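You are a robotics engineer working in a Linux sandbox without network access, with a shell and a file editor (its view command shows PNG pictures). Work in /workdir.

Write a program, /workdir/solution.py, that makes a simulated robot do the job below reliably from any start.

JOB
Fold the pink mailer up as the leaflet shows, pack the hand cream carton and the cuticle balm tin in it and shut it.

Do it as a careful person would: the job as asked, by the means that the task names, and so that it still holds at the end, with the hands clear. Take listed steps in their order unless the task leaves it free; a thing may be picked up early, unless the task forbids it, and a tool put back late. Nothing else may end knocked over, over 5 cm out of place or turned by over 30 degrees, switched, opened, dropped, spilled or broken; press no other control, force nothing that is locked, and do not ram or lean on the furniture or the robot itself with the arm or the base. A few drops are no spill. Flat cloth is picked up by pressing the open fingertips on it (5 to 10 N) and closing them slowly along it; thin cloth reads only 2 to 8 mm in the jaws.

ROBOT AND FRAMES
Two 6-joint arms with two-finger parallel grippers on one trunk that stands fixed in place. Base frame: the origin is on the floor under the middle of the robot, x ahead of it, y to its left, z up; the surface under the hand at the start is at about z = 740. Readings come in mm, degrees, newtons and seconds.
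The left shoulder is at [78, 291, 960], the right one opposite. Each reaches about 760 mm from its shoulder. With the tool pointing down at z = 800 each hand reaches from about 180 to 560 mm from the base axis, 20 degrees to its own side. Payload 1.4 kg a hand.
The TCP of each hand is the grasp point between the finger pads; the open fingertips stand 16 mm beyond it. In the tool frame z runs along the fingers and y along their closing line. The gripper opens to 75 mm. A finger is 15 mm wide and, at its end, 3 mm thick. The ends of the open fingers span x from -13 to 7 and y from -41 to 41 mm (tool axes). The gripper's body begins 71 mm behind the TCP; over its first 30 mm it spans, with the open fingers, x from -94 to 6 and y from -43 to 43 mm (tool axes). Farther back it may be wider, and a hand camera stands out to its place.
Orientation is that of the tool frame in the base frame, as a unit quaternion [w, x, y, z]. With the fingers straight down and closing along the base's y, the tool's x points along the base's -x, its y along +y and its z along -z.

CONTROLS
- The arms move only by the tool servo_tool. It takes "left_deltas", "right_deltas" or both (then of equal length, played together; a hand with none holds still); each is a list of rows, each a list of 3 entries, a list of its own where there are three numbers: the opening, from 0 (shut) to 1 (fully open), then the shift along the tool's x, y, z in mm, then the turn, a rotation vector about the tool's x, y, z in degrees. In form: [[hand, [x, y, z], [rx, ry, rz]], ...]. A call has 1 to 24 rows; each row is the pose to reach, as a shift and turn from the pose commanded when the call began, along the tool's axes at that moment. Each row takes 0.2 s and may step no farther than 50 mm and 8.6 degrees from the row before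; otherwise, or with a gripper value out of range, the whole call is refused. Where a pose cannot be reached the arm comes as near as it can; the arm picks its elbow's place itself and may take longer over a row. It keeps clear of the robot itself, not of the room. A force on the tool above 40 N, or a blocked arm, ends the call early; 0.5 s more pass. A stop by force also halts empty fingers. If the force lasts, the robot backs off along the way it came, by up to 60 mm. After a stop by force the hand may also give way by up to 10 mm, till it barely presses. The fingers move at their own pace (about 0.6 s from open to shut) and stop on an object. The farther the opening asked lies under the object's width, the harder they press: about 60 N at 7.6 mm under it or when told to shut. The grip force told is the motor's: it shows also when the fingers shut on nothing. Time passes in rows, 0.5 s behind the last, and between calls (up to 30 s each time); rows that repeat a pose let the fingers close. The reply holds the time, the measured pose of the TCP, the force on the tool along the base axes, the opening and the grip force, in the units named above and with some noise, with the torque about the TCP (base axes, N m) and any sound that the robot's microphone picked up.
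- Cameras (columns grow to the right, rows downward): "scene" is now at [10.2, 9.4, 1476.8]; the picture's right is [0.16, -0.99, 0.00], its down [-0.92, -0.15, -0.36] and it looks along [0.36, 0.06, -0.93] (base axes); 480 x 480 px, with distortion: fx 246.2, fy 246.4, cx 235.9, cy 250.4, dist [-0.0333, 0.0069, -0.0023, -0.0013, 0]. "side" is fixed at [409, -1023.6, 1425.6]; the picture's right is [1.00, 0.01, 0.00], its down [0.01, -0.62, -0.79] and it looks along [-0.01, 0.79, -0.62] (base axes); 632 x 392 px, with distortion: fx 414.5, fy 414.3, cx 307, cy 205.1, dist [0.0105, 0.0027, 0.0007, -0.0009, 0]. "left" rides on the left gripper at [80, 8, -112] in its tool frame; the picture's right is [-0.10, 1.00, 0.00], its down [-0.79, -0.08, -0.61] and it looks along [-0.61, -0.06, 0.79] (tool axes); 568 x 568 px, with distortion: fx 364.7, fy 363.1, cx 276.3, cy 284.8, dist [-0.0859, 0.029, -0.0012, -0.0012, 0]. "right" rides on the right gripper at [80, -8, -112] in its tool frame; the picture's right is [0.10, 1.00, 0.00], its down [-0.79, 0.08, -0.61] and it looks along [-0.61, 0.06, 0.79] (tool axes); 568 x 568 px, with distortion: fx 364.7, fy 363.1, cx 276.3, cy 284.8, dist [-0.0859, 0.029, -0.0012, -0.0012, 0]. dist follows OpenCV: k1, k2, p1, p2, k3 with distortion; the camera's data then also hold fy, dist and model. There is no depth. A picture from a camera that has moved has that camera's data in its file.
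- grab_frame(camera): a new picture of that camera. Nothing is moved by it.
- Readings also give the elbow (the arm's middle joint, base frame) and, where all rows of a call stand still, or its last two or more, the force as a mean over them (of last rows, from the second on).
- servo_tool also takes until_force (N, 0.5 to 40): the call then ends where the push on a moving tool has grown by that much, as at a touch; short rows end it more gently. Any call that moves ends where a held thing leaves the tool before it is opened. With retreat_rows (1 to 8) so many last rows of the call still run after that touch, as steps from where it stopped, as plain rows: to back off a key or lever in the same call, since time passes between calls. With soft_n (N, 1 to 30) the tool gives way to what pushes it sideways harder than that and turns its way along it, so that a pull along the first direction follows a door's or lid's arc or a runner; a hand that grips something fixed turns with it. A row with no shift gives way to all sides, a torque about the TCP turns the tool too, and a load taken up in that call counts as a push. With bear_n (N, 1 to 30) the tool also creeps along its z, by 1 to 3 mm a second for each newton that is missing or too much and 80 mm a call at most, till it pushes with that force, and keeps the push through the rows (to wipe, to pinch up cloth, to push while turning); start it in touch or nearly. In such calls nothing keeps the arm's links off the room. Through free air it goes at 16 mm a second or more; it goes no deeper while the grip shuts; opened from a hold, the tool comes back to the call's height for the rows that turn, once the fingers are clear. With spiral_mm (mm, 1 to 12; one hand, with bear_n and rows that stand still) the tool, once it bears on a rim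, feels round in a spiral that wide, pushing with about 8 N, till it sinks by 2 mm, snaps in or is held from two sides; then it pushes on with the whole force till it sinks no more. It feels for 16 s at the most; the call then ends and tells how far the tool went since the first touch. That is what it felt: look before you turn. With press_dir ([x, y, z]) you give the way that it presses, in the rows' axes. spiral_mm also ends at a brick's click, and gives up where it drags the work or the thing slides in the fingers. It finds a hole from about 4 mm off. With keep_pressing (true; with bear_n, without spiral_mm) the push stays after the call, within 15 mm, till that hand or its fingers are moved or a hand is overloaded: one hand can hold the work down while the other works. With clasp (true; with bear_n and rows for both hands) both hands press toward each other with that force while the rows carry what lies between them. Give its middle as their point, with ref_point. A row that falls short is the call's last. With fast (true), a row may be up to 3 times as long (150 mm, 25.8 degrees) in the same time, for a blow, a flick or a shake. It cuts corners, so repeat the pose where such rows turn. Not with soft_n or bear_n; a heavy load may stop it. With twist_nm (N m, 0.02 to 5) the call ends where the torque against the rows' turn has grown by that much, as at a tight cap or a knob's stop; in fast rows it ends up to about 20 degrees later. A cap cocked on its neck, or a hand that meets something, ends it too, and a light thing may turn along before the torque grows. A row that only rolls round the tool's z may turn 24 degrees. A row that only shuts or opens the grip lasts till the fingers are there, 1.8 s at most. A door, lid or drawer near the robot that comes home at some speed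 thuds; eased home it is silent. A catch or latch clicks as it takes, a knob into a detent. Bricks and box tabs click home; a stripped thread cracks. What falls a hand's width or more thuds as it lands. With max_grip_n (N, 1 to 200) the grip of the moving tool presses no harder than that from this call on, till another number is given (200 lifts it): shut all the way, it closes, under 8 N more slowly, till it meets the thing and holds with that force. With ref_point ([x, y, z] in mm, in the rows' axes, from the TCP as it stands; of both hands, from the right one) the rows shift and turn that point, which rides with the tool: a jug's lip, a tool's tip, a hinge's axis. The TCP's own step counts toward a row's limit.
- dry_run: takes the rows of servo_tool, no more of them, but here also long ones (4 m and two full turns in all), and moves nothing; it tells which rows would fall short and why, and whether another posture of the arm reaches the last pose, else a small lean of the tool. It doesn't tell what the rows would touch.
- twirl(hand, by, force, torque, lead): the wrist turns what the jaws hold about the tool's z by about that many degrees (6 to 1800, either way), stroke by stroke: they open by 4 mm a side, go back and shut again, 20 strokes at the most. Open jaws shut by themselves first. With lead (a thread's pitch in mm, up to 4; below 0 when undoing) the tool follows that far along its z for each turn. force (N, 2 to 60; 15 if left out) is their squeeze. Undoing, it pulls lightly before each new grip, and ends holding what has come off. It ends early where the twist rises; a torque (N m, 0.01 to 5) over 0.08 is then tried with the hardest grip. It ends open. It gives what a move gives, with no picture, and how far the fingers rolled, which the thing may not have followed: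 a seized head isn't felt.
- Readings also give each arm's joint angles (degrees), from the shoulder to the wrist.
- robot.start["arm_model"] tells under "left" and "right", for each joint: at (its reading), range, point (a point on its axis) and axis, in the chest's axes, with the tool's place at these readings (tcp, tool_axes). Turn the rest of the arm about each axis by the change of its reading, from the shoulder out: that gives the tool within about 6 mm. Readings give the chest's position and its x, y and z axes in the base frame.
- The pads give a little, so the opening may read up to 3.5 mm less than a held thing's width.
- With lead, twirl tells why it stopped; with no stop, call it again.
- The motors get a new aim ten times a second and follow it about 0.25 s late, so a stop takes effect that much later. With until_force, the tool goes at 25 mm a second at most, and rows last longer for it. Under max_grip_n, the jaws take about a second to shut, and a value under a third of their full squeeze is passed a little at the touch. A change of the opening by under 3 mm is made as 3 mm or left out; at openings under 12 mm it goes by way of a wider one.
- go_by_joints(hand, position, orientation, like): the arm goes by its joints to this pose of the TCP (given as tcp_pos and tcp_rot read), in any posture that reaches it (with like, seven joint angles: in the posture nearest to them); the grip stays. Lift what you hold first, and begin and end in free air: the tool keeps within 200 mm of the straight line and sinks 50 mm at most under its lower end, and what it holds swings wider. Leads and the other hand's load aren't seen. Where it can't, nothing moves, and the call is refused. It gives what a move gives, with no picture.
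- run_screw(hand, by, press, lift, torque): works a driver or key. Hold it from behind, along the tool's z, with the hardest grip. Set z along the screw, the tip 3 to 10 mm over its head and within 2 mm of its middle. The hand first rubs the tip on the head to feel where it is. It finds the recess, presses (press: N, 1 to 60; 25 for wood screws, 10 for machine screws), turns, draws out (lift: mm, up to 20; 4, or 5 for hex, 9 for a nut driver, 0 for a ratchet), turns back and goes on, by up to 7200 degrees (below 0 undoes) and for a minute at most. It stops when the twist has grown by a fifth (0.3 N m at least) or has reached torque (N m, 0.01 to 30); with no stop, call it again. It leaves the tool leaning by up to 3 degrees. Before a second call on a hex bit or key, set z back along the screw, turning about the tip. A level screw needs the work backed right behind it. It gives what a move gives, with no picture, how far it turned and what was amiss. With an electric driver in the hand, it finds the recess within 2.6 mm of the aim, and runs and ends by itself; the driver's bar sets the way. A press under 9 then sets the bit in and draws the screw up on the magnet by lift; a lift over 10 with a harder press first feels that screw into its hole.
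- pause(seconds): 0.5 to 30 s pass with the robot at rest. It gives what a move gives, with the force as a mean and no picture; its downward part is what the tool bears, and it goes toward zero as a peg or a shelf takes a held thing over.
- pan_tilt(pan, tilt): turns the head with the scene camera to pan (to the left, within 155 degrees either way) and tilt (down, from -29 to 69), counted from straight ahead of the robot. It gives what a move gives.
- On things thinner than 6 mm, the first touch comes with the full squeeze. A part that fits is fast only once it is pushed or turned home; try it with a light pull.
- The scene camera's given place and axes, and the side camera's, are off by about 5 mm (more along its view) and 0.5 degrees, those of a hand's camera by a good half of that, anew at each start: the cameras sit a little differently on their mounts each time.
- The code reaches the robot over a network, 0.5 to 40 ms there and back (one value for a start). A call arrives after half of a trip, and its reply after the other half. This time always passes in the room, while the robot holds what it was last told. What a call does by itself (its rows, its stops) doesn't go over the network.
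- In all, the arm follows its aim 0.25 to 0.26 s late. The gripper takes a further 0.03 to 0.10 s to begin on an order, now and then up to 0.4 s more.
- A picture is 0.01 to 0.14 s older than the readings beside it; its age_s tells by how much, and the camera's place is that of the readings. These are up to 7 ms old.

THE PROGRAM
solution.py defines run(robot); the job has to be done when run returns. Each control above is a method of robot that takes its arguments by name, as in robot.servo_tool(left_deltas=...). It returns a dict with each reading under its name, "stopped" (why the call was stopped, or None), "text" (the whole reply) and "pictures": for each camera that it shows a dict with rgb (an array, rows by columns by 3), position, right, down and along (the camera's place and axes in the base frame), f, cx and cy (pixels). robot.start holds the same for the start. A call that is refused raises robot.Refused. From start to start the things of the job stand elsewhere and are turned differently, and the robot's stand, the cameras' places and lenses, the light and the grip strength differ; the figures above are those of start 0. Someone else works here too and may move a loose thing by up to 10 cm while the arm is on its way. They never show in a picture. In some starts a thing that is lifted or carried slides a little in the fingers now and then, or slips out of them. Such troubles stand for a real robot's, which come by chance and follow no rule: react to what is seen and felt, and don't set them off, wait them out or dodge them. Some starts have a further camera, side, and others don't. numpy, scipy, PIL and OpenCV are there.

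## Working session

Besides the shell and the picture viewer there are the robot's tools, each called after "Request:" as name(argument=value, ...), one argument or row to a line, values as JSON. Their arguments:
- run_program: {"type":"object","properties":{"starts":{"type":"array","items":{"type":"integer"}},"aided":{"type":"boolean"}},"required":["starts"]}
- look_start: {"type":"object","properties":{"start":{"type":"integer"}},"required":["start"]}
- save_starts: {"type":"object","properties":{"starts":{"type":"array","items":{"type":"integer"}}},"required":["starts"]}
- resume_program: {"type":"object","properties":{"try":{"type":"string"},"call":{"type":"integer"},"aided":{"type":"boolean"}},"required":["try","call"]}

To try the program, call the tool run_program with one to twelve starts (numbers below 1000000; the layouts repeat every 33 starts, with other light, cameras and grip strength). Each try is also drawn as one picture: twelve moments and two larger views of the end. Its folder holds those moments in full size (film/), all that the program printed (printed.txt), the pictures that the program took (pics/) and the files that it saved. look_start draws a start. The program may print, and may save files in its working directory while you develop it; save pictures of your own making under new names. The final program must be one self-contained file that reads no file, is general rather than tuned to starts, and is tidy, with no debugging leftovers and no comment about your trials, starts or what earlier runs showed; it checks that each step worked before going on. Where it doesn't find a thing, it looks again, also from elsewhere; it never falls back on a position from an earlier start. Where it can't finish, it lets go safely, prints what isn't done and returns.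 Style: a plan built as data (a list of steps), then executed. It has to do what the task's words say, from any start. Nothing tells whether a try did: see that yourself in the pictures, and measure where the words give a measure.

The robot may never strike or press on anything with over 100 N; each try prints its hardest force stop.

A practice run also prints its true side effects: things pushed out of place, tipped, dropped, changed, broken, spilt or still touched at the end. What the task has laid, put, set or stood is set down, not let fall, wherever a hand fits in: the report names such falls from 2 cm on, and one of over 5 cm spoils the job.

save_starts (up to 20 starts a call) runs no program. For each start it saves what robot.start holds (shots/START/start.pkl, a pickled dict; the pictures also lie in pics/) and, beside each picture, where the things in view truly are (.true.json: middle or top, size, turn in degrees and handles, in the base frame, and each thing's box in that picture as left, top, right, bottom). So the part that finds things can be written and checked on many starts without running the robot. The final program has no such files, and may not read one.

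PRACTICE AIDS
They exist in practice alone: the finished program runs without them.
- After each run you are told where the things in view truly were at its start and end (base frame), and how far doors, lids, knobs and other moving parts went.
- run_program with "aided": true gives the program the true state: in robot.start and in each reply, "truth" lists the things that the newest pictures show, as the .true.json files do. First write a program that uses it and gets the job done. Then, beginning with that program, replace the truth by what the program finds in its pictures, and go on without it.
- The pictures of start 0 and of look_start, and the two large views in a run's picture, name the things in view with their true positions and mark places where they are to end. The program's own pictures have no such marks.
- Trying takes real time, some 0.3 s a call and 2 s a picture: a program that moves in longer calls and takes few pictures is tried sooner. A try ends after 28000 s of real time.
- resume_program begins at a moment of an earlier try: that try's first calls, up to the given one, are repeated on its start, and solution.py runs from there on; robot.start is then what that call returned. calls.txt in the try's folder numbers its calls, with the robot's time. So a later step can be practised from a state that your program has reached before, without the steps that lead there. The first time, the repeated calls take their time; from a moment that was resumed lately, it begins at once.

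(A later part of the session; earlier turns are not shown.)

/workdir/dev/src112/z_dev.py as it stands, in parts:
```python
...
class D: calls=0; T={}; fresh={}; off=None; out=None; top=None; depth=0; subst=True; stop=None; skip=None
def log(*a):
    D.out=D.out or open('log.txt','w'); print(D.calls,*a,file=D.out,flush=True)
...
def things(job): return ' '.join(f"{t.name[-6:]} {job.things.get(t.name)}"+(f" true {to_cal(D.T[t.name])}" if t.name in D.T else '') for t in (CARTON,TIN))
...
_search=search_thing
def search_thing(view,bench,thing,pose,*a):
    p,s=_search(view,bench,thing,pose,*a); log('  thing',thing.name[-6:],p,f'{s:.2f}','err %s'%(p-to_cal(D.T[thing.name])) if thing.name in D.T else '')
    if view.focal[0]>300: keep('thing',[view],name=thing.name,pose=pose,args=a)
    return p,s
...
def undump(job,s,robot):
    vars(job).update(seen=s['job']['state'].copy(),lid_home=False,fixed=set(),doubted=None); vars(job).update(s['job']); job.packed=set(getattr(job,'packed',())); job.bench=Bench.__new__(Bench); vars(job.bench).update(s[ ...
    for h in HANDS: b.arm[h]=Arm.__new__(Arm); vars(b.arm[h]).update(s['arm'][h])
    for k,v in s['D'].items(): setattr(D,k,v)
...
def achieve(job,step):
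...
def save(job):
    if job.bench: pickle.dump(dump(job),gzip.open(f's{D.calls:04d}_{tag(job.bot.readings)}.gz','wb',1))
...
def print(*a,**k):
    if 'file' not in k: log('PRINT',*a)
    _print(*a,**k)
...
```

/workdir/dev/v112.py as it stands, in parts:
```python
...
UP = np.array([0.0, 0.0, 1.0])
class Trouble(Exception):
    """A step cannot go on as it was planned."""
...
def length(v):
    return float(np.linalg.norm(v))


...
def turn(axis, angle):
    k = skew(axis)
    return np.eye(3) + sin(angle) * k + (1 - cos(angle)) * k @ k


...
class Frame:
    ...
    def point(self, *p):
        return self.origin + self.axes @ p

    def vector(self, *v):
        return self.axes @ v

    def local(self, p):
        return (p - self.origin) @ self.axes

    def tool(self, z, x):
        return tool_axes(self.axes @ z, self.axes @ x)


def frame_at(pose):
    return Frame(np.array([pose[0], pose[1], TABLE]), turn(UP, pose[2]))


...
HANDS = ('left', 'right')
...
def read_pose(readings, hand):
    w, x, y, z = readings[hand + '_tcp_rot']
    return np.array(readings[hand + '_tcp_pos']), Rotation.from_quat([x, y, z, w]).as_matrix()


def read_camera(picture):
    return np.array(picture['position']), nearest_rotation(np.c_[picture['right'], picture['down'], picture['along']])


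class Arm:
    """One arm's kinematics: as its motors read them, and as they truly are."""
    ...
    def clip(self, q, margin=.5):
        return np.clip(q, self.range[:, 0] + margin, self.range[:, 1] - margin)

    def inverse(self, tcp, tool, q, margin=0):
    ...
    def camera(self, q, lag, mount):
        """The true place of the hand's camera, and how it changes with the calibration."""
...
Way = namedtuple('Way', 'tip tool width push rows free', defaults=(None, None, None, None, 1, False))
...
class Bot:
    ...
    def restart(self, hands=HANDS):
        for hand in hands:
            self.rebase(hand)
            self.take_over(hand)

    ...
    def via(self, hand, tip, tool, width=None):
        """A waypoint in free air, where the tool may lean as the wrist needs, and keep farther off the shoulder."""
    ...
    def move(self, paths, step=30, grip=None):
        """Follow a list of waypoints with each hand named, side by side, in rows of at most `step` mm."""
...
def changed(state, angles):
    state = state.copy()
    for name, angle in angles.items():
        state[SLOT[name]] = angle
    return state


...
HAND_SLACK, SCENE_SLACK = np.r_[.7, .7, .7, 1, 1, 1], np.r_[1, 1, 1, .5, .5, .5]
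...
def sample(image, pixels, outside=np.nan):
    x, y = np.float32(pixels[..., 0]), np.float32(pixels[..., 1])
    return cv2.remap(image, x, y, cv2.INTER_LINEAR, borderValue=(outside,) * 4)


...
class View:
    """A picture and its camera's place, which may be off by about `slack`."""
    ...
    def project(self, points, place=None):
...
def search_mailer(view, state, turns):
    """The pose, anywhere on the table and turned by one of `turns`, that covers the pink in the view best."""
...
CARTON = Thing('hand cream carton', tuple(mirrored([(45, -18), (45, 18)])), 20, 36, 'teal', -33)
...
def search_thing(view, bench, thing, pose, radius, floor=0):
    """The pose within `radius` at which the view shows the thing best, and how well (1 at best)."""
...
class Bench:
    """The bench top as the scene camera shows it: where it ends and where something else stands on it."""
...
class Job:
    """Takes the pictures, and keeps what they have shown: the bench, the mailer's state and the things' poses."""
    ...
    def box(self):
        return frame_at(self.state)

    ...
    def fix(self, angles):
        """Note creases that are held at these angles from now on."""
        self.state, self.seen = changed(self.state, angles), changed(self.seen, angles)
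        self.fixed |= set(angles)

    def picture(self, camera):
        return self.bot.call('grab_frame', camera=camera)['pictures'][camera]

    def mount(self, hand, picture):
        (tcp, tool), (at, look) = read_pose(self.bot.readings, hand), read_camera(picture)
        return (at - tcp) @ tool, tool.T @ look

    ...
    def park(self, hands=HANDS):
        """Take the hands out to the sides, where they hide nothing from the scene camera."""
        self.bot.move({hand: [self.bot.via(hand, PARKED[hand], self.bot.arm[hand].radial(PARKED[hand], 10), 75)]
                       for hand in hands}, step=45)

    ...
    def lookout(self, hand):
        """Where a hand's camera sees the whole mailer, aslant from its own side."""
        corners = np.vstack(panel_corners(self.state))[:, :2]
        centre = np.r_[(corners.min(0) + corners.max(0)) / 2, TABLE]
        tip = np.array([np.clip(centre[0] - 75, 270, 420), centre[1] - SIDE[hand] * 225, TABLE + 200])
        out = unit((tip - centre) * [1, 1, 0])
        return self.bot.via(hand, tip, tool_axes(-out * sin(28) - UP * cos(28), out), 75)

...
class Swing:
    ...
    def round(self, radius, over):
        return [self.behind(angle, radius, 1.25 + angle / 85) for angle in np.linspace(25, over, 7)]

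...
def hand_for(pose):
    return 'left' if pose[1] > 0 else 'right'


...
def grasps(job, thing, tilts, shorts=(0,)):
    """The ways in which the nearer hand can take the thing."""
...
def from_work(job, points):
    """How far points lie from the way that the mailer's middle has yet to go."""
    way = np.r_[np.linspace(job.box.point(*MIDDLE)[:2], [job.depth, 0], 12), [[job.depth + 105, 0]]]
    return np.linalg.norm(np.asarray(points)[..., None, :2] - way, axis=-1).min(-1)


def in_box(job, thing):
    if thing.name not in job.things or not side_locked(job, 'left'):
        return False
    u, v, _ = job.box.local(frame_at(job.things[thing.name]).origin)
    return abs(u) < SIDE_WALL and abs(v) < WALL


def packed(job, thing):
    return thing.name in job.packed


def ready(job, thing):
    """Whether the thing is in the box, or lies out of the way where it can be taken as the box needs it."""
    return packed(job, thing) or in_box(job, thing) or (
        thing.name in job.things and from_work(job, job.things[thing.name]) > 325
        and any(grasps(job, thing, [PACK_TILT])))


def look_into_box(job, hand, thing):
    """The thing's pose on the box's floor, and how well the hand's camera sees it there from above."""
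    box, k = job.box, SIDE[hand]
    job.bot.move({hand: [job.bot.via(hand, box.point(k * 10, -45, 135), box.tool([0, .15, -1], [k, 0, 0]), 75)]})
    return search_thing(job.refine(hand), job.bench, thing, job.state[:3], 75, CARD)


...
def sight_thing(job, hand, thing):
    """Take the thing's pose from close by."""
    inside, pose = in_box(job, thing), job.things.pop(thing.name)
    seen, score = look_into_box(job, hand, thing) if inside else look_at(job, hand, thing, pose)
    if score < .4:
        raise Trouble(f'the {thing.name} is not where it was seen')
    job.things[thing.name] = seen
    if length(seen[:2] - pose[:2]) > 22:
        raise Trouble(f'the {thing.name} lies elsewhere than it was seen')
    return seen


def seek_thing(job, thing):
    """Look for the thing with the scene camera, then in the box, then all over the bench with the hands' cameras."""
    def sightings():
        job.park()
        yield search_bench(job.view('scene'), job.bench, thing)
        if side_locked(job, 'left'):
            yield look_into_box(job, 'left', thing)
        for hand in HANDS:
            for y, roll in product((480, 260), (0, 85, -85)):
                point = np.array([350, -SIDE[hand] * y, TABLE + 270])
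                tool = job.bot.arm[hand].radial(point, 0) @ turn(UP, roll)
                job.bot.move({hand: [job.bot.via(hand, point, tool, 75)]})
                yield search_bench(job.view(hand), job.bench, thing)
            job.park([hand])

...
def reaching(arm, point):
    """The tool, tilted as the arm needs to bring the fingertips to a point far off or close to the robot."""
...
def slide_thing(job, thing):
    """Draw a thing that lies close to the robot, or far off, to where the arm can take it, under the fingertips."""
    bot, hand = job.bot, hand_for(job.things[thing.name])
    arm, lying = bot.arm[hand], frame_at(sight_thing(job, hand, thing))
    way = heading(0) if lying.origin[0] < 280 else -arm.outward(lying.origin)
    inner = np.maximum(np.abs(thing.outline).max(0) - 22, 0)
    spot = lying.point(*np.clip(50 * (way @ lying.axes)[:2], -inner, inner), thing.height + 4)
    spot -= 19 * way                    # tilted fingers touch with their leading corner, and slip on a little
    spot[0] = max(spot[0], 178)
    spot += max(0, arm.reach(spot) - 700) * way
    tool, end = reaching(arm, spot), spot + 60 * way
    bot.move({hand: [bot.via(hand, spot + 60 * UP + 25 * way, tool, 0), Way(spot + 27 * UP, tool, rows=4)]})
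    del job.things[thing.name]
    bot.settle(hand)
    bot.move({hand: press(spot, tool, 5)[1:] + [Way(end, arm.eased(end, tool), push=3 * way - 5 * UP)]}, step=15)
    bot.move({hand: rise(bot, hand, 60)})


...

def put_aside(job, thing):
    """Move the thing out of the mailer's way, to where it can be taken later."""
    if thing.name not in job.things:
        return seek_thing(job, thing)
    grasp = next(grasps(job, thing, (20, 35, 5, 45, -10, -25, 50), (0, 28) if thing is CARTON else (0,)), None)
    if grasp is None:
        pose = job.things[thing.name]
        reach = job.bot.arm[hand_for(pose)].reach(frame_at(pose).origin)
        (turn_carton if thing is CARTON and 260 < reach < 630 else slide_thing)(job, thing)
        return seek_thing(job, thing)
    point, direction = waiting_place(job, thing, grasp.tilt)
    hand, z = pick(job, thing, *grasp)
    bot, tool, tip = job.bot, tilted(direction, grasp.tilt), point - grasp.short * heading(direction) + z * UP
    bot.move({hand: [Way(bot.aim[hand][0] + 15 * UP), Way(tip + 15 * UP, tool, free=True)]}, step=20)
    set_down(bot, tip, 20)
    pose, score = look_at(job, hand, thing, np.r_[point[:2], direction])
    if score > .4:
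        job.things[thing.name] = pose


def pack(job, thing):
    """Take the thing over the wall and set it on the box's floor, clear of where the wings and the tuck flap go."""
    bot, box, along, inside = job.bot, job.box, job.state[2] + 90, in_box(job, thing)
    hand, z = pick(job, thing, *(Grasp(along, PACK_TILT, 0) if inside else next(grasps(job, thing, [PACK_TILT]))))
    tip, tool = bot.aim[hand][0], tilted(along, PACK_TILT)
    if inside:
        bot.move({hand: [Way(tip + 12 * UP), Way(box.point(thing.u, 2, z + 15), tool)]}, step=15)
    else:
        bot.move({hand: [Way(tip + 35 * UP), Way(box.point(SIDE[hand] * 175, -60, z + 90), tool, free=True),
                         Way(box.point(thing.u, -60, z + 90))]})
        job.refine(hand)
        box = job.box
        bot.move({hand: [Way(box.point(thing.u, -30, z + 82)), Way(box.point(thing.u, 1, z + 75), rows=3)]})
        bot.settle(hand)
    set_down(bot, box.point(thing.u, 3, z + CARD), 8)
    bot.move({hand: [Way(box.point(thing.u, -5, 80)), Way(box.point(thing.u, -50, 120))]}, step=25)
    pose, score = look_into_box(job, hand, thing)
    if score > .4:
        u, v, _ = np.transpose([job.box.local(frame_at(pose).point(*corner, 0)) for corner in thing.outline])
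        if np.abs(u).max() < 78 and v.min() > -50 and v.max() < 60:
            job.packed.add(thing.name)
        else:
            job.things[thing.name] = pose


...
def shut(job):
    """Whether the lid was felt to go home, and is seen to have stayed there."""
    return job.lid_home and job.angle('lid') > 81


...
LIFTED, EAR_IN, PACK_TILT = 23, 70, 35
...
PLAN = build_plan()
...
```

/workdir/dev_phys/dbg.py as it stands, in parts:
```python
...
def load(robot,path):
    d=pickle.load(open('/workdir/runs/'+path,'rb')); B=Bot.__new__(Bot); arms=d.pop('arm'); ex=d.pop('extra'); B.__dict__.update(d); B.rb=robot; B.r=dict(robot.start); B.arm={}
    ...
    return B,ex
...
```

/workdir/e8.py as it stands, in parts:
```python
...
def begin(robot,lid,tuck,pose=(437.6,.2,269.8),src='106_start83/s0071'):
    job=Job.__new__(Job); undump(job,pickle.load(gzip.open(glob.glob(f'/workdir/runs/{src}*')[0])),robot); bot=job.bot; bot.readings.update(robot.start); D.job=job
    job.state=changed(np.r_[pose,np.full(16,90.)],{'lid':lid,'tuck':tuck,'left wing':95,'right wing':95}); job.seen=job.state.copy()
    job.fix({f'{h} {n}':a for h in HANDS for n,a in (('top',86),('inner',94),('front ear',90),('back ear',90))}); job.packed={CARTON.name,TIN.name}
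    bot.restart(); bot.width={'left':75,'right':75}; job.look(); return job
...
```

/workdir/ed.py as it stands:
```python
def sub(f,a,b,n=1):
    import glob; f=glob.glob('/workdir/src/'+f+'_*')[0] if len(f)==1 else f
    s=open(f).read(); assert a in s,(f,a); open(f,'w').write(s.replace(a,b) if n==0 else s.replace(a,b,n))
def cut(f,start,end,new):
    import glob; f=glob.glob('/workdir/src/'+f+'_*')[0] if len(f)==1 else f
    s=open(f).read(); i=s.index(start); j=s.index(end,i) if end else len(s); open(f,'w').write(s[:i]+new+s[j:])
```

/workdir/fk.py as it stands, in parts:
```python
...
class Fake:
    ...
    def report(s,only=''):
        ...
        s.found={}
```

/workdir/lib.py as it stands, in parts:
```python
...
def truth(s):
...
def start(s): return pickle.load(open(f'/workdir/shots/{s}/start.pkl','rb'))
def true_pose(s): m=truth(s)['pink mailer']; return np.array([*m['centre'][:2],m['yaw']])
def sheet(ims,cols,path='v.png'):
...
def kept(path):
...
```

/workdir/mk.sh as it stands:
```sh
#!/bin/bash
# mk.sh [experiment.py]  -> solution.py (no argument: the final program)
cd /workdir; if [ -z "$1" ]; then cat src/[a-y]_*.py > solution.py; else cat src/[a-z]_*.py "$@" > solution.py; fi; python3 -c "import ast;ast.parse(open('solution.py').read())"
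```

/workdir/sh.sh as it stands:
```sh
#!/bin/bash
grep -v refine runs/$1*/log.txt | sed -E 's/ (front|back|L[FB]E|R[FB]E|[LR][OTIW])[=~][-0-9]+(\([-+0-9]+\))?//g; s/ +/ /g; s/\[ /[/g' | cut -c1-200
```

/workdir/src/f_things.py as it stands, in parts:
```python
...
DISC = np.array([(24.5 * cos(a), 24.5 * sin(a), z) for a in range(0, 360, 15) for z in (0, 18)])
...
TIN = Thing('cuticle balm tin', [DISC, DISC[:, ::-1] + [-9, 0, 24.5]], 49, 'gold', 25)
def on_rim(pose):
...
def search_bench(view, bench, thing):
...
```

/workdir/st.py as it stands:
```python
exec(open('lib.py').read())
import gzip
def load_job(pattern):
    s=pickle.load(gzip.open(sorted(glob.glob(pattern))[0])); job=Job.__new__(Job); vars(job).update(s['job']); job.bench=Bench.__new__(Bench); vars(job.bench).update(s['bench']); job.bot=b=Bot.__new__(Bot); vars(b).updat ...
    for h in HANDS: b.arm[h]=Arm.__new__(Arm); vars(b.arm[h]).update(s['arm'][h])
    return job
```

```bash
cd /workdir && cat > u16.py <<'E'
exec(open('st.py').read())
job=load_job('runs/113_start96/s00*')
def view_of(run,n,c):
    p=json.load(open(f'runs/{run}/pics/{n}_{c}.json')); p=p.get('camera',p) if isinstance(p.get('camera'),dict) else p; p['rgb']=np.array(Image.open(f'runs/{run}/pics/{n}_{c}.png').convert('RGB'))
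    if c=='scene': v=View(p,job.scene_place,SCENE_SLACK)
    else:
        arm=job.bot.arm[c]; s0=start(1000); (tcp,tool),(at,look)=read_pose(s0,c),read_camera(s0['pictures'][c]); mount=((at-tcp)@tool,tool.T@look)
        at,look=read_camera(p); tool=look@mount[1].T; q,e=arm.inverse(at-tool@mount[0],tool,job.bot.aim_q[c]); v=View(p,arm.camera(q,0,mount)[0],3*HAND_SLACK)
    v.picture=p; return v
ims=[]
for n,c in ((643,'scene'),(639,'scene'),(682,'scene'),(638,'right'),(671,'left'),(621,'right')):
    v=view_of('112_start96',n,c); t=time.time()
    p,s=search_bench(v,job.bench,TIN); p0,s0=search_bench(v,job.bench,TIN._replace(bodies=[DISC])); print(n,c,p,round(s,2),'flat only',p0,round(s0,2),round(time.time()-t,1))
    px=v.project(frame_at(p).origin+TIN.bodies[int(p[3])]@turn(UP,p[2]).T); cx,cy=px.mean(0).astype(int); r=20 if c=='scene' else 70
    for layer in (v.picture['rgb'],np.stack([v.gold,v.pale,v.lit*.4],-1)*255):
        im=Image.fromarray(np.uint8(layer)).crop((cx-r,cy-r,cx+r,cy+r)).resize((240,240),Image.NEAREST); d=ImageDraw.Draw(im)
        for q in (px-[cx-r,cy-r]+.5)*120/r: d.point(tuple(q),fill=(0,255,255))
        ims.append(im)
sheet(ims,6)
E
python u16.py
```

```text
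643 scene [ 479 -261   88    1] 0.32 flat only [ 489 -265    0    0] 0.31 0.2
639 scene [ 478 -262   85    1] 0.19 flat only [ 520 -285    0    0] 0.19 0.2
682 scene [ 480 -261   92    1] 0.33 flat only [ 489 -266    0    0] 0.32 0.2
638 right [ 489 -250    0    0] 0.4 flat only [ 489 -250    0    0] 0.4 0.2
671 left [ 493 -271    0    0] 0.65 flat only [ 493 -271    0    0] 0.65 0.2
621 right [ 375 -439    0    0] 0.88 flat only [ 375 -439    0    0] 0.88 0.2
```

View /workdir/v.png

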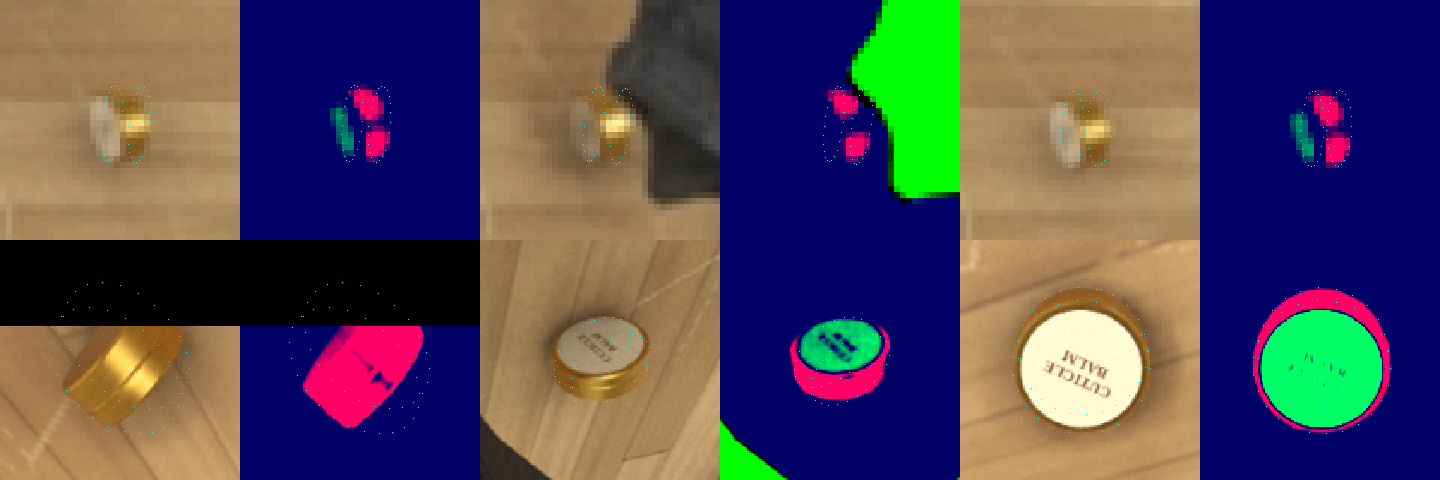

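```bash
cd /workdir && cat > u17.py <<'E'
exec(open('st.py').read())
old={}; exec(open('dev/v112.py').read(),old)
fs=sorted(glob.glob('runs/*/k*_thing.pkl'))[::-1][:420]; benches={}; n=0; worst=[]
for f in fs:
    d=os.path.dirname(f)
    try:
        if d not in benches: benches[d]=load_job(d+'/s0*.gz').bench
        k=kept(f)
    except Exception as e: continue
    v=k['views'][0]; th=TIN if k['name']==TIN.name else CARTON; o=old['TIN' if th is TIN else 'CARTON']
    try: p0,s0=old['search_thing'](v,benches[d],o,k['pose'],*k['args'])
    except Exception as e: continue
    p,s=search_thing(v,benches[d],th,k['pose'],*k['args']); n+=1
    if length(p[:2]-p0[:2])>1.5 or abs(s-s0)>.02 or p[3]: print(f,k['name'][-4:],p0,round(s0,2),p,round(s,2))
    if th is TIN and s0>.4: r=search_thing(v,benches[d],TIN._replace(bodies=[TIN.bodies[1]]),k['pose'],*k['args'])[1]*.9; worst.append((round(r/s0,2),round(s0,2)))
print(n,sorted(worst)[::-1][:12],len(worst))
E
python u17.py; python - <<'E'
exec(open('ed.py').read())
sub('j','''    """Whether the thing is in the box, or lies out of the way where it can be taken as the box needs it."""
    return packed(job, thing) or in_box(job, thing) or (
        thing.name in job.things and from_work(job, job.things[thing.name]) > 325
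        and any(grasps(job, thing, [PACK_TILT])))''','''    """Whether the thing is in the box, or lies flat, out of the way, where it can be taken as the box needs it."""
    pose = job.things.get(thing.name)
    return packed(job, thing) or in_box(job, thing) or (
        pose is not None and not on_rim(pose) and from_work(job, pose) > 325 and any(grasps(job, thing, [PACK_TILT])))''')
sub('j','''    if length(seen[:2] - pose[:2]) > 22:
        raise Trouble(f'the {thing.name} lies elsewhere than it was seen')''','''    if length(seen[:2] - pose[:2]) > 22 or on_rim(seen) != on_rim(pose):
        raise Trouble(f'the {thing.name} lies otherwise than it was seen')''')
sub('j','''            yield look_into_box(job, 'left', thing)
''','''            lookout = {'left': [job.lookout('left')]}       # the way from there and back passes in front of the lid
            job.bot.move(lookout)
            inside = look_into_box(job, 'left', thing)
            job.bot.move(lookout)
            yield inside
''')
sub('j','''    inner = np.maximum(np.abs(thing.outline).max(0) - 22, 0)
    spot = lying.point(*np.clip(50 * (way @ lying.axes)[:2], -inner, inner), thing.height + 4)''','''    *half, height = thing.bodies[0].max(0)
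    inner = np.maximum(np.array(half) - 22, 0)
    spot = lying.point(*np.clip(50 * (way @ lying.axes)[:2], -inner, inner), height + 4)''')
sub('j','''def put_aside(job, thing):''','''def lid_side(job, hand, standing):
    """Which way the lid of a tin on its rim faces. The camera looks at the face that is turned towards the robot."""
    side = -np.sign(standing.axes[0, 0] or 1)
    tip, tool = job.bot.aim[hand]
    job.bot.move({hand: [job.bot.via(hand, tip + standing.vector(side * 110, 0, 30), tool)]})
    view = job.view(hand)
    face = np.array([[standing.point(side * 9, y, z + 25) for y in range(-10, 11, 2)] for z in range(-10, 11, 2)])
    pale, gold = (sample(mark, view.project(face), 0).mean() for mark in (view.pale, view.gold))
    return side if pale > gold else -side


def topple(job, thing):
    """Push a tin that stands on its rim over by its lid, so that it lies lid up."""
    bot, hand = job.bot, hand_for(job.things[thing.name])
    standing = frame_at(sight_thing(job, hand, thing))
    side = lid_side(job, hand, standing)
    start, end = standing.point(side * 40, 0, 40), standing.point(-side * 12, 0, 40)
    tool = reaching(bot.arm[hand], start)
    bot.move({hand: [bot.via(hand, start + 70 * UP, tool, 0), Way(start, tool)]}, step=20)
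    del job.things[thing.name]
    bot.move({hand: [Way(end), Way(end + 70 * UP)]}, step=10)


def put_aside(job, thing):''')
sub('j','''        return seek_thing(job, thing)
    grasp = next(''','''        return seek_thing(job, thing)
    if on_rim(job.things[thing.name]):
        topple(job, thing)
        return seek_thing(job, thing)
    grasp = next(''')
sub('j','''        u, v, _ = np.transpose([job.box.local(frame_at(pose).point(*corner, 0)) for corner in thing.outline])''','''        u, v, _ = np.transpose([job.box.local(frame_at(pose).point(*p)) for p in thing.bodies[int(pose[3])]])''')
E
grep -n "outline\b\|\.height" src/[a-y]*.py; ./mk.sh; cat fake.py | head -60
```

```text
420 [(0.85, 0.86), (0.85, 0.85), (0.83, 0.69), (0.82, 0.86), (0.82, 0.86), (0.82, 0.85), (0.82, 0.76), (0.81, 0.86), (0.81, 0.76), (0.81, 0.76), (0.81, 0.73), (0.81, 0.71)] 163
src/d_mailer.py:9:Panel = namedtuple('Panel', 'parent hinge outward outline')
src/d_mailer.py:31:        for name, parent, outline in (
src/d_mailer.py:36:            panels[f'{hand} {name}'] = Panel(parent, (k * outline[0][0], 0), (k, 0), [(k * u, v) for u, v in outline])
src/d_mailer.py:37:    return {name: panel._replace(outline=np.array(panel.outline, float)) for name, panel in panels.items()}
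src/d_mailer.py:64:    return [frame.origin + np.c_[panel.outline, np.full(len(panel.outline), z)] @ frame.axes.T
src/d_mailer.py:73:        ring = panel.outline if cv2.contourArea(np.float32(panel.outline), True) > 0 else panel.outline[::-1]
src/d_mailer.py:100:        (u0, v0), (u1, v1) = panel.outline.T, np.roll(panel.outline, -1, 0).T
src/e_vision.py:140:    outline = (pink[:, 3:-9] - pink[:, 9:-3]) / .35 * (light[:, 9:-3] > .4 * light[:, 3:-9])
src/e_vision.py:144:    strength = np.nan_to_num(np.choose(rim.kind[:, None], [outline, cut, shade]))
src/f_things.py:33:            outline = corners + rays * (top - corners[:, 2:]) / rays[:, 2:]
src/f_things.py:34:            hull = cv2.convexHull(np.int32((outline[:, 1::-1] / cell + margin) * 16))
src/h_blank.py:71:    arms, outline = job.bot.arm, np.c_[RIM[::4, :2], np.zeros(len(RIM[::4]))]
src/h_blank.py:74:        gaps = [job.bench.gap(frame.origin + outline @ frame.axes.T).min() for frame in path]
# python3 fake.py START [first-step substring] : kinematic run of the whole plan
exec(open('/workdir/lib.py').read()); exec(open('/workdir/fk.py').read())
def fake_run(s,quiet=False,upto=None,edge=None):
    r=Fake(s); job=Job(r); T=truth(s); job.state=np.r_[true_pose(s),np.zeros(16)]
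    pic=start(s)['pictures']['scene']; job.bench=b=Bench(View(pic,read_camera(pic),SCENE_SLACK),job.state); job.depth=edge or max(390,b.edge+100); job.lead='left' if 80<job.state[2]%360<260 else 'right'
    P=map_points(); Y=T['pink mailer']['centre'][1]; b.room_map=np.float32(np.clip(np.minimum(P[...,0]-b.edge,620-abs(P[...,1])),0,None))
    b.gap_map[:int(560/4)]=np.maximum(b.gap_map[:int(560/4)],20); b.gap_map[:,int(800/4):]=np.maximum(b.gap_map[:,int(800/4):],20)
    job.things={t.name:np.r_[T[t.name]['centre'][:2],T[t.name]['yaw']] for t in (CARTON,TIN)}; job.park()
    job.interpret=job.refine=job.view=lambda *a:None; globals()['seek_thing']=lambda *a:None; globals()['search_thing']=lambda v,b,t,p,*a:(np.r_[job.box.point(t.u,2,0)[:2],p[2]+90] if len(a)>1 else p,1)
    op=job.bot.opening; job.bot.opening=lambda h:30; seen=[job.state.copy()]; r.state=lambda:seen[0] if not quiet else None
    r.moving=lambda:[i for n in job.moved for i in carried_by(n)] if 'look' not in r.tag else (); job.interpret=lambda v:job.moved.clear(); job.seen=job.state
    def pull(job,thing): p=job.things[thing.name]; pull0(job,thing); job.things[thing.name]=p; p[0]+=28; p[2]+=38*np.sign(wrap(-2*p[2]))
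    def slide(job,thing): p=job.things[thing.name]; slide0(job,thing); a=job.bot.arm[hand_for(p)]; o=frame_at(p).origin; p[:2]+=(50*a.outward(o)*np.sign(400-a.reach(o)))[:2]; job.things[thing.name]=p; done.append('slid')
    globals()['slide_thing']=slide
    globals()['turn_carton']=pull; done=[]
    def seat(bot,*a): seat0(bot,*a); bot.clicks+=2
    globals()['seat_tabs']=seat
    def att(job,step):
        r.tag=step.name; t=r.t; job.tries[step.name]+=1; done.append(step.name.split()[0]+step.name.split()[2][0]); seen[0]=job.state.copy()
        try: step.action(job,*step.argument); seen[0]=job.state.copy(); r.tag+=' (look)'; job.look()
        except Trouble as e: print(s,'TROUBLE',step.name,e,traceback.extract_tb(e.__traceback__)[1].lineno); job.bot.restart()
        if not quiet: print(f'{step.name} {r.t-t:.0f}s',job.state[:3])
        r.report('#' if quiet else '')
    globals()['attempt']=att
    try:
        for st in PLAN[1:upto]: achieve(job,st)
    except Trouble as e: print(s,e)
    print(s,*done,round(r.t),r.n)
import traceback; pull0=turn_carton; slide0=slide_thing; seat0=seat_tabs; Arm.give=lambda s,q,p:np.zeros(6)
if __name__=='__main__': fake_run(int(sys.argv[1]),'q' in sys.argv,int(sys.argv[-1]) if len(sys.argv)>2 and sys.argv[-1]!='q' else None)
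```

```bash
cd /workdir && cat fk.py; sed -i "s/T\[t.name\]\['yaw'\]\] for t in (CARTON,TIN)}/T[t.name]['yaw'],0] for t in (CARTON,TIN)}/; s/p\[2\]+90\] if len(a)>1 else p,1)/p[2]+90,0] if len(a)>1 else np.r_[p[:3],0],1)/" fake.py; python fake.py 1003 q | tail -8
```

```text
# kinematic stand-in robot + clearance report.  exec after lib.py
def parts(A,q,w):
    p,Q,P,X=A.true_chain(q)[:4]; t=p+Q@[0,0,16]; L={}; fin=[];bar=[]; line=np.linspace
    for s in (1,-1):
        for z in (25,35,45,55,62): fin+=list(line([6,s*(w/2+3+.36*z),-z],[-10-.73*z,s*(w/2+3+.25*z),-z],9))
        bar+=list(line([6,s*(w/2+25),-67],[-94,s*(w/2+25),-67],10))+list(line([-94,s*(w/2+25),-67],[-94,s*w/2,-67],3))
    rail=[v for z in (-87,-105) for y in (-43,43) for v in line([6,y,z],[-94,y,z],10)]+[v for z in (-87,-105) for x in (6,-94) for v in line([x,-43,z],[x,43,z],9)]
    for n,pts,r in (('finger',fin,0),('bar',bar,2),('rail',rail,0),('cyl',[[-44,0,-z] for z in (130,160,190)],32),('cam',[[80,0,-128]],20),('stalk',line([0,0,-128],[60,0,-128],5),6)): L[n]=(t+np.array(pts,float)@Q.T,r)
    L['housing']=(P[4]-np.outer([10,35],X[4]),32); L['forearm']=(line(P[3],P[2],8),38); return L
class Fake:
    class Refused(Exception): pass
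    def __init__(s,k):
        s.start=st=start(k); s.K={h:Arm(st,h) for h in HANDS}; s.r=dict(st); s.r.update(text='t:',stopped=None); s.t=0; s.n=0; s.found={}; s.state=lambda:None; s.tag=''; s.moving=lambda:()
        s.q={h:np.array(st[h+'_joint angles'])[JOINTS] for h in HANDS}; s.c={h:read_pose(st,h) for h in HANDS}; s.w={h:75 for h in HANDS}; s.low=999
    def out(s):
        s.n+=1
        for h in HANDS:
            p,Q=s.c[h]; j=np.zeros(7); j[JOINTS]=s.q[h]; s.r.update({h+'_tcp_pos':list(p),h+'_tcp_rot':list(np.roll(Rotation.from_matrix(Q).as_quat(),1)),h+'_joint angles':list(j),h+'_gripper_width':s.w[h],'t':s.t})
        return dict(s.r)
    def note(s,*k,d=0):
        k=(s.tag,)+k; x=s.state(); at=[] if x is None else [frame_at(x).local(p+Q@TIP).round().astype(int).tolist() for h,(p,Q) in s.c.items() if k[1] in('##',h[0])]
        s.found[k]=min(s.found.get(k,(999,)),(d,str(at).replace(' ','')[1:-1]))
    def check(s,moved):
        d=length(np.subtract(*[p+Q@[-44,0,-144] for p,Q in s.c.values()]))
        if d<152: s.note('##','wrists',d=d)
        P={h:parts(s.K[h],s.q[h],s.w[h]) for h in HANDS}
        for a,(p,r) in P['left'].items():
            for b,(p2,r2) in P['right'].items():
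                d=np.linalg.norm(p[:,None]-p2,axis=2).min()-r-r2
                if d<(40 if 'forearm' in (a,b) else 10): s.note('##',a+'/'+b,d=d)
        x=s.state()
        for h in moved:
            p,Q=s.c[h]; s.low=min(s.low,(p+Q@TIP)[2]-TABLE)
            if not clear_of_plate(p+Q@TIP,Q): s.note('##',h[0]+' plate')
            for part,(pts,r) in P[h].items():
                if pts[:,2].min()-r<742: s.note(h[0],part+'/table',d=pts[:,2].min()-r-740)
                for name,f in (panel_frames(x).items() if x is not None else []):
                    if list(PANELS).index(name) in s.moving(): continue
                    l=f.local(pts); poly=np.float32(PANELS[name].outline)
                    for a in l[np.abs(l[:,2]-1.5)<r+8]:
                        d=np.hypot(max(0,-cv2.pointPolygonTest(poly,(float(a[0]),float(a[1])),True)),a[2]-1.5)-r-1.5
                        if d<(0 if part=='finger' else 4): s.note(h[0],part+'/'+''.join(w[0] for w in name.split()).upper() if ' ' in name else part+'/'+name,d=d)
    def servo_tool(s,**k):
        s.r.pop('pictures',None)
        c0=dict(s.c); hs=[h for h in HANDS if h+'_deltas' in k]; n=len(k[hs[0]+'_deltas']); assert n<=24; s.t+=.2*n+.5
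        for i in range(n):
            for h in hs:
                g,d,r=k[h+'_deltas'][i]; p,Q=c0[h]; new=(p+Q@d,Q@from_rotvec(np.radians(r)))
                if length(new[0]-s.c[h][0])>50 or angle_between(s.c[h][1],new[1])>8.6: s.note('##','step')
                s.c[h]=new; s.q[h]=s.K[h].inverse(*new,s.q[h])[0]; s.w[h]=g*75
            s.check(hs)
        return s.out()
    def pause(s,seconds): s.t+=seconds; return s.out()
    def __getattr__(s,n): return lambda **k:s.out()
    def report(s,only=''):
        for c in dict.fromkeys(k[:2] for k in s.found):
            if only in c[1]: print('  ~~',*c,*[f'{k[2]} {d[0]:.0f}{d[1]}' for k,d in s.found.items() if k[:2]==c])
        s.found={}
1003 puth putc layb liftf liftf liftt liftt raiseb foldf turnb turnb liftl liftl liftr liftr foldl foldr setw raisel raiser rolll rollr packh packc foldl foldr foldt bendl shutl 1009 534
```

```bash
cd /workdir && cat > u18.py <<'E'
exec(open('st.py').read())
old={}; exec(open('dev/v112.py').read(),old)
n=0
for d in sorted(glob.glob('runs/1[01]*_start*')):
    fs=[f for f in sorted(glob.glob(d+'/pics/*_scene.json'))]
    if len(fs)<4 or d.endswith('x'): continue
    f=fs[2]; p=json.load(open(f)); p=p.get('camera',p) if isinstance(p.get('camera'),dict) else p; p['rgb']=np.array(Image.open(f[:-5]+'.png').convert('RGB'))
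    v=View(p,read_camera(p),SCENE_SLACK); st,sh=search_mailer(v,np.r_[420,0,0,np.zeros(16)],range(0,360,12)); b=Bench(v,st)
    p0,s0=old['search_bench'](v,b,old['TIN']); p1,s1=search_bench(v,b,TIN); r=search_bench(v,b,TIN._replace(bodies=[TIN.bodies[1]]))[1]*.9; n+=1
    print(d[5:],round(s0,2),round(r,2),'DIFF %s %s'%(p0,p1) if length(p0[:2]-p1[:2])>1.5 or p1[3] else '',end=' | ')
print(n)
E
python u18.py
```

```text
101_start60 0.0 0.0  | 103_start60 0.67 0.54  | 104_start101 0.71 0.54  | 104_start103 0.68 0.53  | 104_start71 0.69 0.51  | 104_start72 0.68 0.56  | 104_start73 0.73 0.58  | 104_start74 0.71 0.53  | 104_start75 0.74 0.48  | 104_start82 0.67 0.52 DIFF [ 534 -362    0] [ 531 -362   40    0] | 104_start84 0.57 0.48  | 104_start88 0.61 0.52  | 104_start93 0.7 0.57  | 104_start99 0.73 0.55  | 105_start76 0.69 0.54  | 105_start77 0.76 0.46  | 105_start78 0.77 0.55  | 105_start79 0.69 0.5  | 105_start80 0.68 0.57  | 105_start81 0.75 0.54  | 105_start83 0.71 0.51  | 105_start85 0.69 0.39 DIFF [ 425 -490    0] [ 423 -490   30    0] | 105_start86 0.67 0.56  | 105_start87 0.71 0.5  | 105_start89 0.74 0.59  | 105_start90 0.64 0.53  | 106_start83 0.71 0.51  | 107_start83 -0.0 -0.0  | 109_start83 -0.0 -0.0  | 110_start83 0.23 0.29 DIFF [454  -8   0] [446  -9 137   1] | 111_start83 -0.0 -0.0  | 112_start100 0.63 0.52  | 112_start102 0.75 0.59  | 112_start104 0.68 0.55 DIFF [ 431 -355    0] [ 429 -356   30    0] | 112_start105 0.67 0.56  | 112_start106 0.71 0.58  | 112_start91 0.68 0.54  | 112_start92 0.67 0.56  | 112_start94 0.7 0.57  | 112_start95 0.74 0.6  | 112_start96 0.65 0.47  | 112_start97 0.69 0.56  | 112_start98 0.64 0.52 DIFF [ 551 -322    0] [ 549 -322   40    0] | 113_start96 0.65 0.47  | 44
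```

```bash
cd /workdir && cat > u19.py <<'E'
exec(open('/workdir/lib.py').read()); exec(open('/workdir/fk.py').read())
Arm.give=lambda s,q,p:np.zeros(6)
def setup(pose=(430,0,270)):
    s=1003; r=Fake(s); job=Job(r); pic=start(s)['pictures']['scene']; job.bench=b=Bench(View(pic,read_camera(pic),SCENE_SLACK),np.r_[true_pose(s),np.zeros(16)]); job.depth=430
    job.state=changed(np.r_[pose,np.full(16,90.)],{'lid':0,'tuck':25,'left wing':0,'right wing':0}); job.seen=job.state; job.park()
    job.interpret=job.refine=job.view=lambda *a:None; r.state=lambda:job.state; job.bot.opening=lambda h:30; job.look(); r.found={}; return r,job
G=globals()
if 'seek' in sys.argv:
  for pose in ((430,0,270),(400,30,277),(455,-30,263),(455,30,263),(400,-30,277)):
    r,job=setup(pose); G['search_thing']=lambda *a:(np.zeros(4),0)
    if pose[0]==430: r.tag='old'; job.park(); look_into_box(job,'left',TIN); job.look(); r.report()
    r.tag='new %s'%(pose,)
    try: seek_thing(job,TIN)
    except Trouble as e: pass
    job.look(); r.report()
else:
  for u in (150,190,240):
   for v in (-80,0,60,130):
    for yaw in (None,0,90):
        r,job=setup(); p=np.r_[job.box.point(u,v,0)[:2],yaw or 0,yaw is not None]; job.things={TIN.name:p}; r.tag=f'{u} {v} {yaw}'
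        G['search_thing']=lambda vw,b,t,q,*a:(np.r_[q[:3],yaw is not None],1); G['seek_thing']=lambda job,t:job.park()
        class V: pale=gold=np.zeros((9,9),np.float32); project=staticmethod(lambda f:f[...,:2]*0)
        job.view=lambda h:V
        try: put_aside(job,TIN); job.look()
        except Trouble as e: print(r.tag,e)
        r.found={k:x for k,x in r.found.items() if 'table' not in k[2]}; r.report()
E
python u19.py seek; python u19.py
```

```text
  ~~ old l finger/tuck -1[-55,-12,145] bar/tuck -3[-55,-12,145]
  ~~ 150 0 None r bar/tuck -2[157,-3,122] bar/lid -0[147,3,108] rail/tuck 2[147,3,108] rail/RW -1[144,9,22] bar/RW -2[172,10,19] finger/RO -1[148,-1,-1] finger/RT -1[148,-1,-3] bar/RO -2[148,-1,-3] bar/RT -3[148,-1,-7] bar/RFE 1[148,-1,-7] bar/RI -0[148,-1,-7]
  ~~ 150 0 0 r bar/tuck -2[144,-23,125] bar/lid -0[147,3,108] rail/tuck 2[147,3,108] bar/RW -2[153,42,35] rail/RW 2[153,42,35]
  ~~ 150 0 90 r bar/tuck -2[157,-3,122] bar/lid -0[147,3,108] rail/tuck 2[147,3,108]
  ~~ 150 60 None r finger/RW -1[148,60,18] bar/lid -2[148,60,10] bar/tuck 2[153,46,97] bar/RW -3[147,69,25] rail/RW -0[147,69,25] cyl/RW -20[148,60,10] finger/RO -1[148,60,8] finger/RT -1[148,60,0] bar/RO -3[148,59,-8] bar/RT -3[148,60,-3] bar/RI -2[148,59,-8] finger/RBE -1[148,59,-8] bar/RBE -2[148,59,-8] bar/back 1[148,59,-8]
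  ~~ 150 60 0 r finger/RW -1[145,56,91] bar/lid -1[147,62,108] bar/tuck -3[143,-14,142] bar/RW -1[146,53,47] finger/lid -0[143,42,127] finger/tuck -1[141,16,136] rail/RW 1[154,102,35] cyl/RW 0[154,102,35]
  ~~ 150 60 90 r finger/RW -1[126,66,47] bar/lid -3[107,60,35] bar/tuck -0[106,61,87] bar/RW -3[107,60,35] rail/tuck -1[106,61,87] rail/lid -1[107,60,52] cyl/RW 3[107,60,35] rail/RW 1[126,66,47]
  ~~ 150 130 None r finger/RW -1[164,95,122]
  ~~ 150 130 0 r finger/RW -1[152,83,124] rail/RW -1[145,126,63]
  ~~ 150 130 90 r finger/RW -1[164,95,122] rail/RW -0[107,131,70] stalk/RW -6[107,130,35] cyl/RW 3[107,130,35]
  ~~ 190 0 None r bar/RW -3[187,9,23]
  ~~ 190 60 None r finger/RW -1[186,67,77] bar/RW -2[189,62,29]
  ~~ 190 60 0 r finger/RW -1[187,62,108]
  ~~ 190 60 90 r finger/RW -1[147,61,87] bar/RW -1[158,65,46] rail/RW 1[158,65,46]
  ~~ 190 130 90 r rail/RW -1[147,131,52]
```

```bash
cd /workdir && cat > e9.py <<'E'
D.subst=False
def begin(robot,pose=(435,0,270),src='113_start96/s00'):
    job=Job.__new__(Job); undump(job,pickle.load(gzip.open(glob.glob(f'/workdir/runs/{src}*')[0])),robot); bot=job.bot; bot.readings.update(robot.start); D.job=job
    job.state=changed(np.r_[pose,np.full(16,90.)],{'lid':0,'tuck':26,'left wing':0,'right wing':0}); job.seen=job.state.copy(); job.things={}
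    job.fix({f'{h} {n}':a for h in HANDS for n,a in (('top',86),('inner',94),('front ear',90),('back ear',90))}); job.packed={CARTON.name}
    bot.restart(); bot.width={'left':75,'right':75}; job.look(); return job
def finish(job,first,last=None):
    try:
        for step in PLAN[[s.name for s in PLAN].index(first):last]: achieve(job,step)
    except Trouble as e: log('FAILED',e)
    log('shut',shut(job))
def to_cal(t):
    p=np.array([*t['centre'][:2],t['yaw']],float); a,b=D.off; return np.r_[b[:2]+turn(UP,b[2]-a[2])[:2,:2]@(p[:2]-a[:2]),p[2]+b[2]-a[2]]
def search_thing(view,bench,thing,pose,*a):
    p,s=_search(view,bench,thing,pose,*a); t=D.T.get(thing.name); log('  thing',thing.name[-6:],p,f'{s:.2f}',t and (to_cal(t),t['centre'][2]))
    return p,s
_lid_side=lid_side
def lid_side(*a): s=_lid_side(*a); log('  side',s,a[2].vector(s,0,0)); return s
E
cat > x.py <<'E'
def run(robot):
    job=begin(robot); finish(job,'pack the cuticle balm tin')
E
sed -i "s/'err %s'%(p-to_cal(D.T\[thing.name\]))/'err %s'%(p[:3]-to_cal(D.T[thing.name]))/" src/z_dev.py; ./mk.sh e9.py x.py
```

```text
(no output)
```

Request:
resume_program(
  try="112_start96",
  call=593,
  aided=true,
)

```text
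start 96: the program ran to its end; ended at 1405 s after 230 calls; force stops 1, the hardest at 40 N; side effects: none; picture: runs/114_start96/film.png
truly, at the start (base frame, mm): pink mailer middle [485.0, -23.0, 741.0], turned 136.0 degrees; hand cream carton middle [438.0, 234.0, 750.0], turned 102.0 degrees; pink mailer inside top [483.0, -26.0, 743.0], turned 136.0 degrees; cuticle balm tin middle [371.0, -339.0, 749.0], turned -117.0 degrees; pink mailer lid middle [364.0, -149.0, 741.0], turned to -0.0 degrees (shut 90.0, open 0.0); pink mailer tuck flap middle [307.0, -208.0, 741.0], turned to -0.0 degrees (shut 90.0, open 0.0); pink mailer right lid wing middle [288.0, -76.0, 741.0], turned to 0.0 degrees (shut 90.0, open 0.0); pink mailer back wall middle [424.0, -87.0, 741.0], turned to -0.0 degrees (shut 90.0, open 0.0); pink mailer right back ear middle [342.0, -6.0, 741.0], turned to 0.0 degrees (shut 90.0, open 0.0); pink mailer left lid wing middle [439.0, -222.0, 741.0], turned to 0.0 degrees (shut 90.0, open 0.0); pink mailer left back ear middle [508.0, -165.0, 741.0], turned to 0.0 degrees (shut 90.0, open 0.0); pink mailer right outer wall middle [395.0, 64.0, 741.0], turned to -0.0 degrees (shut 90.0, open 0.0); pink mailer right wall top middle [370.0, 88.0, 741.0], turned to 0.0 degrees (shut 90.0, open 0.0); pink mailer right inner wall middle [346.0, 112.0, 741.0], turned to 0.0 degrees (shut 90.0, open 0.0); pink mailer left outer wall middle [575.0, -110.0, 741.0], turned to -0.0 degrees (shut 90.0, open 0.0); pink mailer left wall top middle [600.0, -134.0, 741.0], turned to 0.0 degrees (shut 90.0, open 0.0)
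truly, at the end (base frame, mm): pink mailer middle [432.0, -4.0, 741.0], turned -90.0 degrees; hand cream carton middle [428.0, 29.0, 753.0], turned 180.0 degrees; pink mailer inside top [436.0, -4.0, 743.0], turned -90.0 degrees; pink mailer left wall top middle [432.0, 86.0, 805.0], turned to 79.1 degrees (shut 90.0, open 0.0); pink mailer right wall top middle [432.0, -95.0, 804.0], turned to 91.5 degrees (shut 90.0, open 0.0); pink mailer left front ear middle [400.0, 86.0, 772.0], turned to 89.5 degrees (shut 90.0, open 0.0); pink mailer right front ear middle [400.0, -94.0, 772.0], turned to 89.5 degrees (shut 90.0, open 0.0); pink mailer left outer wall middle [432.0, 89.0, 773.0], turned to 89.7 degrees (shut 90.0, open 0.0); pink mailer right outer wall middle [432.0, -98.0, 773.0], turned to 89.6 degrees (shut 90.0, open 0.0); pink mailer left inner wall middle [432.0, 82.0, 775.0], turned to 100.1 degrees (shut 90.0, open 0.0); pink mailer left lid wing middle [433.0, 74.0, 779.0], turned to 99.1 degrees (shut 90.0, open 0.0); pink mailer right inner wall middle [432.0, -91.0, 773.0], turned to 87.9 degrees (shut 90.0, open 0.0); pink mailer right lid wing middle [433.0, -84.0, 779.0], turned to 95.2 degrees (shut 90.0, open 0.0); pink mailer left back ear middle [463.0, 86.0, 771.0], turned to 89.5 degrees (shut 90.0, open 0.0); pink mailer right back ear middle [463.0, -94.0, 771.0], turned to 89.5 degrees (shut 90.0, open 0.0); pink mailer lid middle [433.0, -4.0, 802.0], turned to 91.5 degrees (shut 90.0, open 0.0)
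truly, parts that move: pink mailer lid turns from 90 (shut) to 0 (open) degrees: -0 at the start, -5.8 to 91.5 on the way, 91.5 at the end; pink mailer tuck flap turns from 90 (shut) to 0 (open) degrees: -0 at the start, -0 to 115.5 on the way, 88.1 at the end; pink mailer right lid wing turns from 90 (shut) to 0 (open) degrees: 0 at the start, 0 to 160.6 on the way, 95.2 at the end; pink mailer back wall turns from 90 (shut) to 0 (open) degrees: -0 at the start, -0.4 to 141.1 on the way, 90.9 at the end; pink mailer right back ear turns from 90 (shut) to 0 (open) degrees: 0 at the start, -10.3 to 144.5 on the way, 89.5 at the end; pink mailer left lid wing turns from 90 (shut) to 0 (open) degrees: 0 at the start, 0 to 166.9 on the way, 99.1 at the end; pink mailer left back ear turns from 90 (shut) to 0 (open) degrees: 0 at the start, -12.2 to 145.2 on the way, 89.5 at the end; pink mailer right outer wall turns from 90 (shut) to 0 (open) degrees: -0 at the start, -0.2 to 90.5 on the way, 89.6 at the end
put the cuticle balm tin aside: the cuticle balm tin lies otherwise than it was seen
```

```bash
cd /workdir; ./sh.sh 114 | head -60; python - <<'E'
from PIL import Image, ImageDraw
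import glob
fs=sorted(glob.glob('runs/114_start96/pics/*_right.png'))[:24]
W=250
im=Image.new('RGB',(W*6,W*4))
for i,f in enumerate(fs):
    p=Image.open(f).convert('RGB').resize((W,W)); ImageDraw.Draw(p).text((4,4),f[-13:-4],fill=(0,255,255)); im.paste(p,((i%6)*W,(i//6)*W))
im.save('m1.png')
E
```

```text
78 look 0.8s [435.4 -4.9 270.2] err[-0.1 0.7 -0.1] tuck~24
78 STEP put the cuticle balm tin aside t=1017
80 thing lm tin [480 -261 92 1] 0.33 (array([478.1, -257.8, -160.8]), 765.0)
83 thing lm tin [351.7 -88.4 270.1 0. ] -0.00 (array([478.1, -257.8, -160.8]), 765.0)
86 thing lm tin [-207 -657 0 0] 0.00 (array([478.1, -257.8, -160.8]), 765.0)
88 thing lm tin [-207 -657 0 0] 0.00 (array([478.1, -257.8, -160.8]), 765.0)
91 thing lm tin [-207 -657 0 0] 0.00 (array([478.1, -257.8, -160.8]), 765.0)
93 thing lm tin [-207 -657 0 0] 0.00 (array([478.1, -257.8, -160.8]), 765.0)
95 thing lm tin [474 -242 171 1] 0.00 (array([478.1, -257.8, -160.8]), 765.0)
98 thing lm tin [-207 -657 0 0] 0.00 (array([478.1, -257.8, -160.8]), 765.0)
101 thing lm tin [485 -249 0 0] 0.45 (array([478.1, -257.8, -160.8]), 765.0)
107 look 0.8s [435.4 -4.9 270.2] err[-0.2 0.9 -0.1] tuck~24
107 STEP put the cuticle balm tin aside t=1073
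109 thing lm tin [477 -259 105 1] 0.74 (array([478.1, -257.8, -160.8]), 765.0)
109 PRINT put the cuticle balm tin aside: the cuticle balm tin lies otherwise than it was seen
118 look 0.8s [435.4 -4.9 270.2] err[-0.1 0.9 -0. ] tuck~24
118 STEP put the cuticle balm tin aside t=1085
120 thing lm tin [478 -258 106 1] 0.74 (array([478.1, -257.8, -160.8]), 765.0)
122 side 1.0 [-0.3 1. 0. ]
126 thing lm tin [501 -281 40 0] 0.60 (array([500.2, -283.7, -170.8]), 749.0)
132 look 0.8s [435.4 -4.9 270.2] err[0.1 0.3 -0.1] tuck~24
132 STEP put the cuticle balm tin aside t=1107
134 thing lm tin [500 -284 40 0] 0.87 (array([500.2, -283.7, -170.8]), 749.0)
152 thing lm tin [375. -399. -17.4 0. ] 0.86 (array([374.5, -399.1, 169.2]), 749.0)
158 look 0.7s [435.4 -4.9 270.2] err[-0.1 0.5 -0.1] tuck~24
158 STEP pack the cuticle balm tin t=1139
160 thing lm tin [376. -400. -17.4 0. ] 0.87 (array([374.5, -399.1, 169.2]), 749.0)
186 thing lm tin [432.6 -32.2 269.9 0. ] 0.73 (array([433.5, -32.9, -171.8]), 752.0)
192 look 0.7s [435.4 -4.9 270.2] err[-0.1 0.6 -0.1] tuck~24
192 STEP fold the left wing t=1181
215 look 0.9s [435.4 -3.9 270.2] err[0.4 -0.4 -0.1] tuck=21
215 STEP fold the right wing t=1230
238 look 1.0s [436.4 -5.9 270.2] err[0.5 0.7 0.3] tuck~22
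238 STEP fold the tuck flap t=1278
260 look 1.3s [436.4 -4.9 270.2] err[0.7 0.1 0.5] tuck=67
260 STEP bend the lid forwards t=1322
277 look 1.3s [436.4 -4.9 270.2] err[0.3 0.2 0.4] lid~37 tuck=66(+3)
277 STEP shut the lid t=1357
300 look 1.2s [437.4 -3.9 270.2] err[0.5 0.3 0. ] lid=92 tuck~90
300 shut True
```

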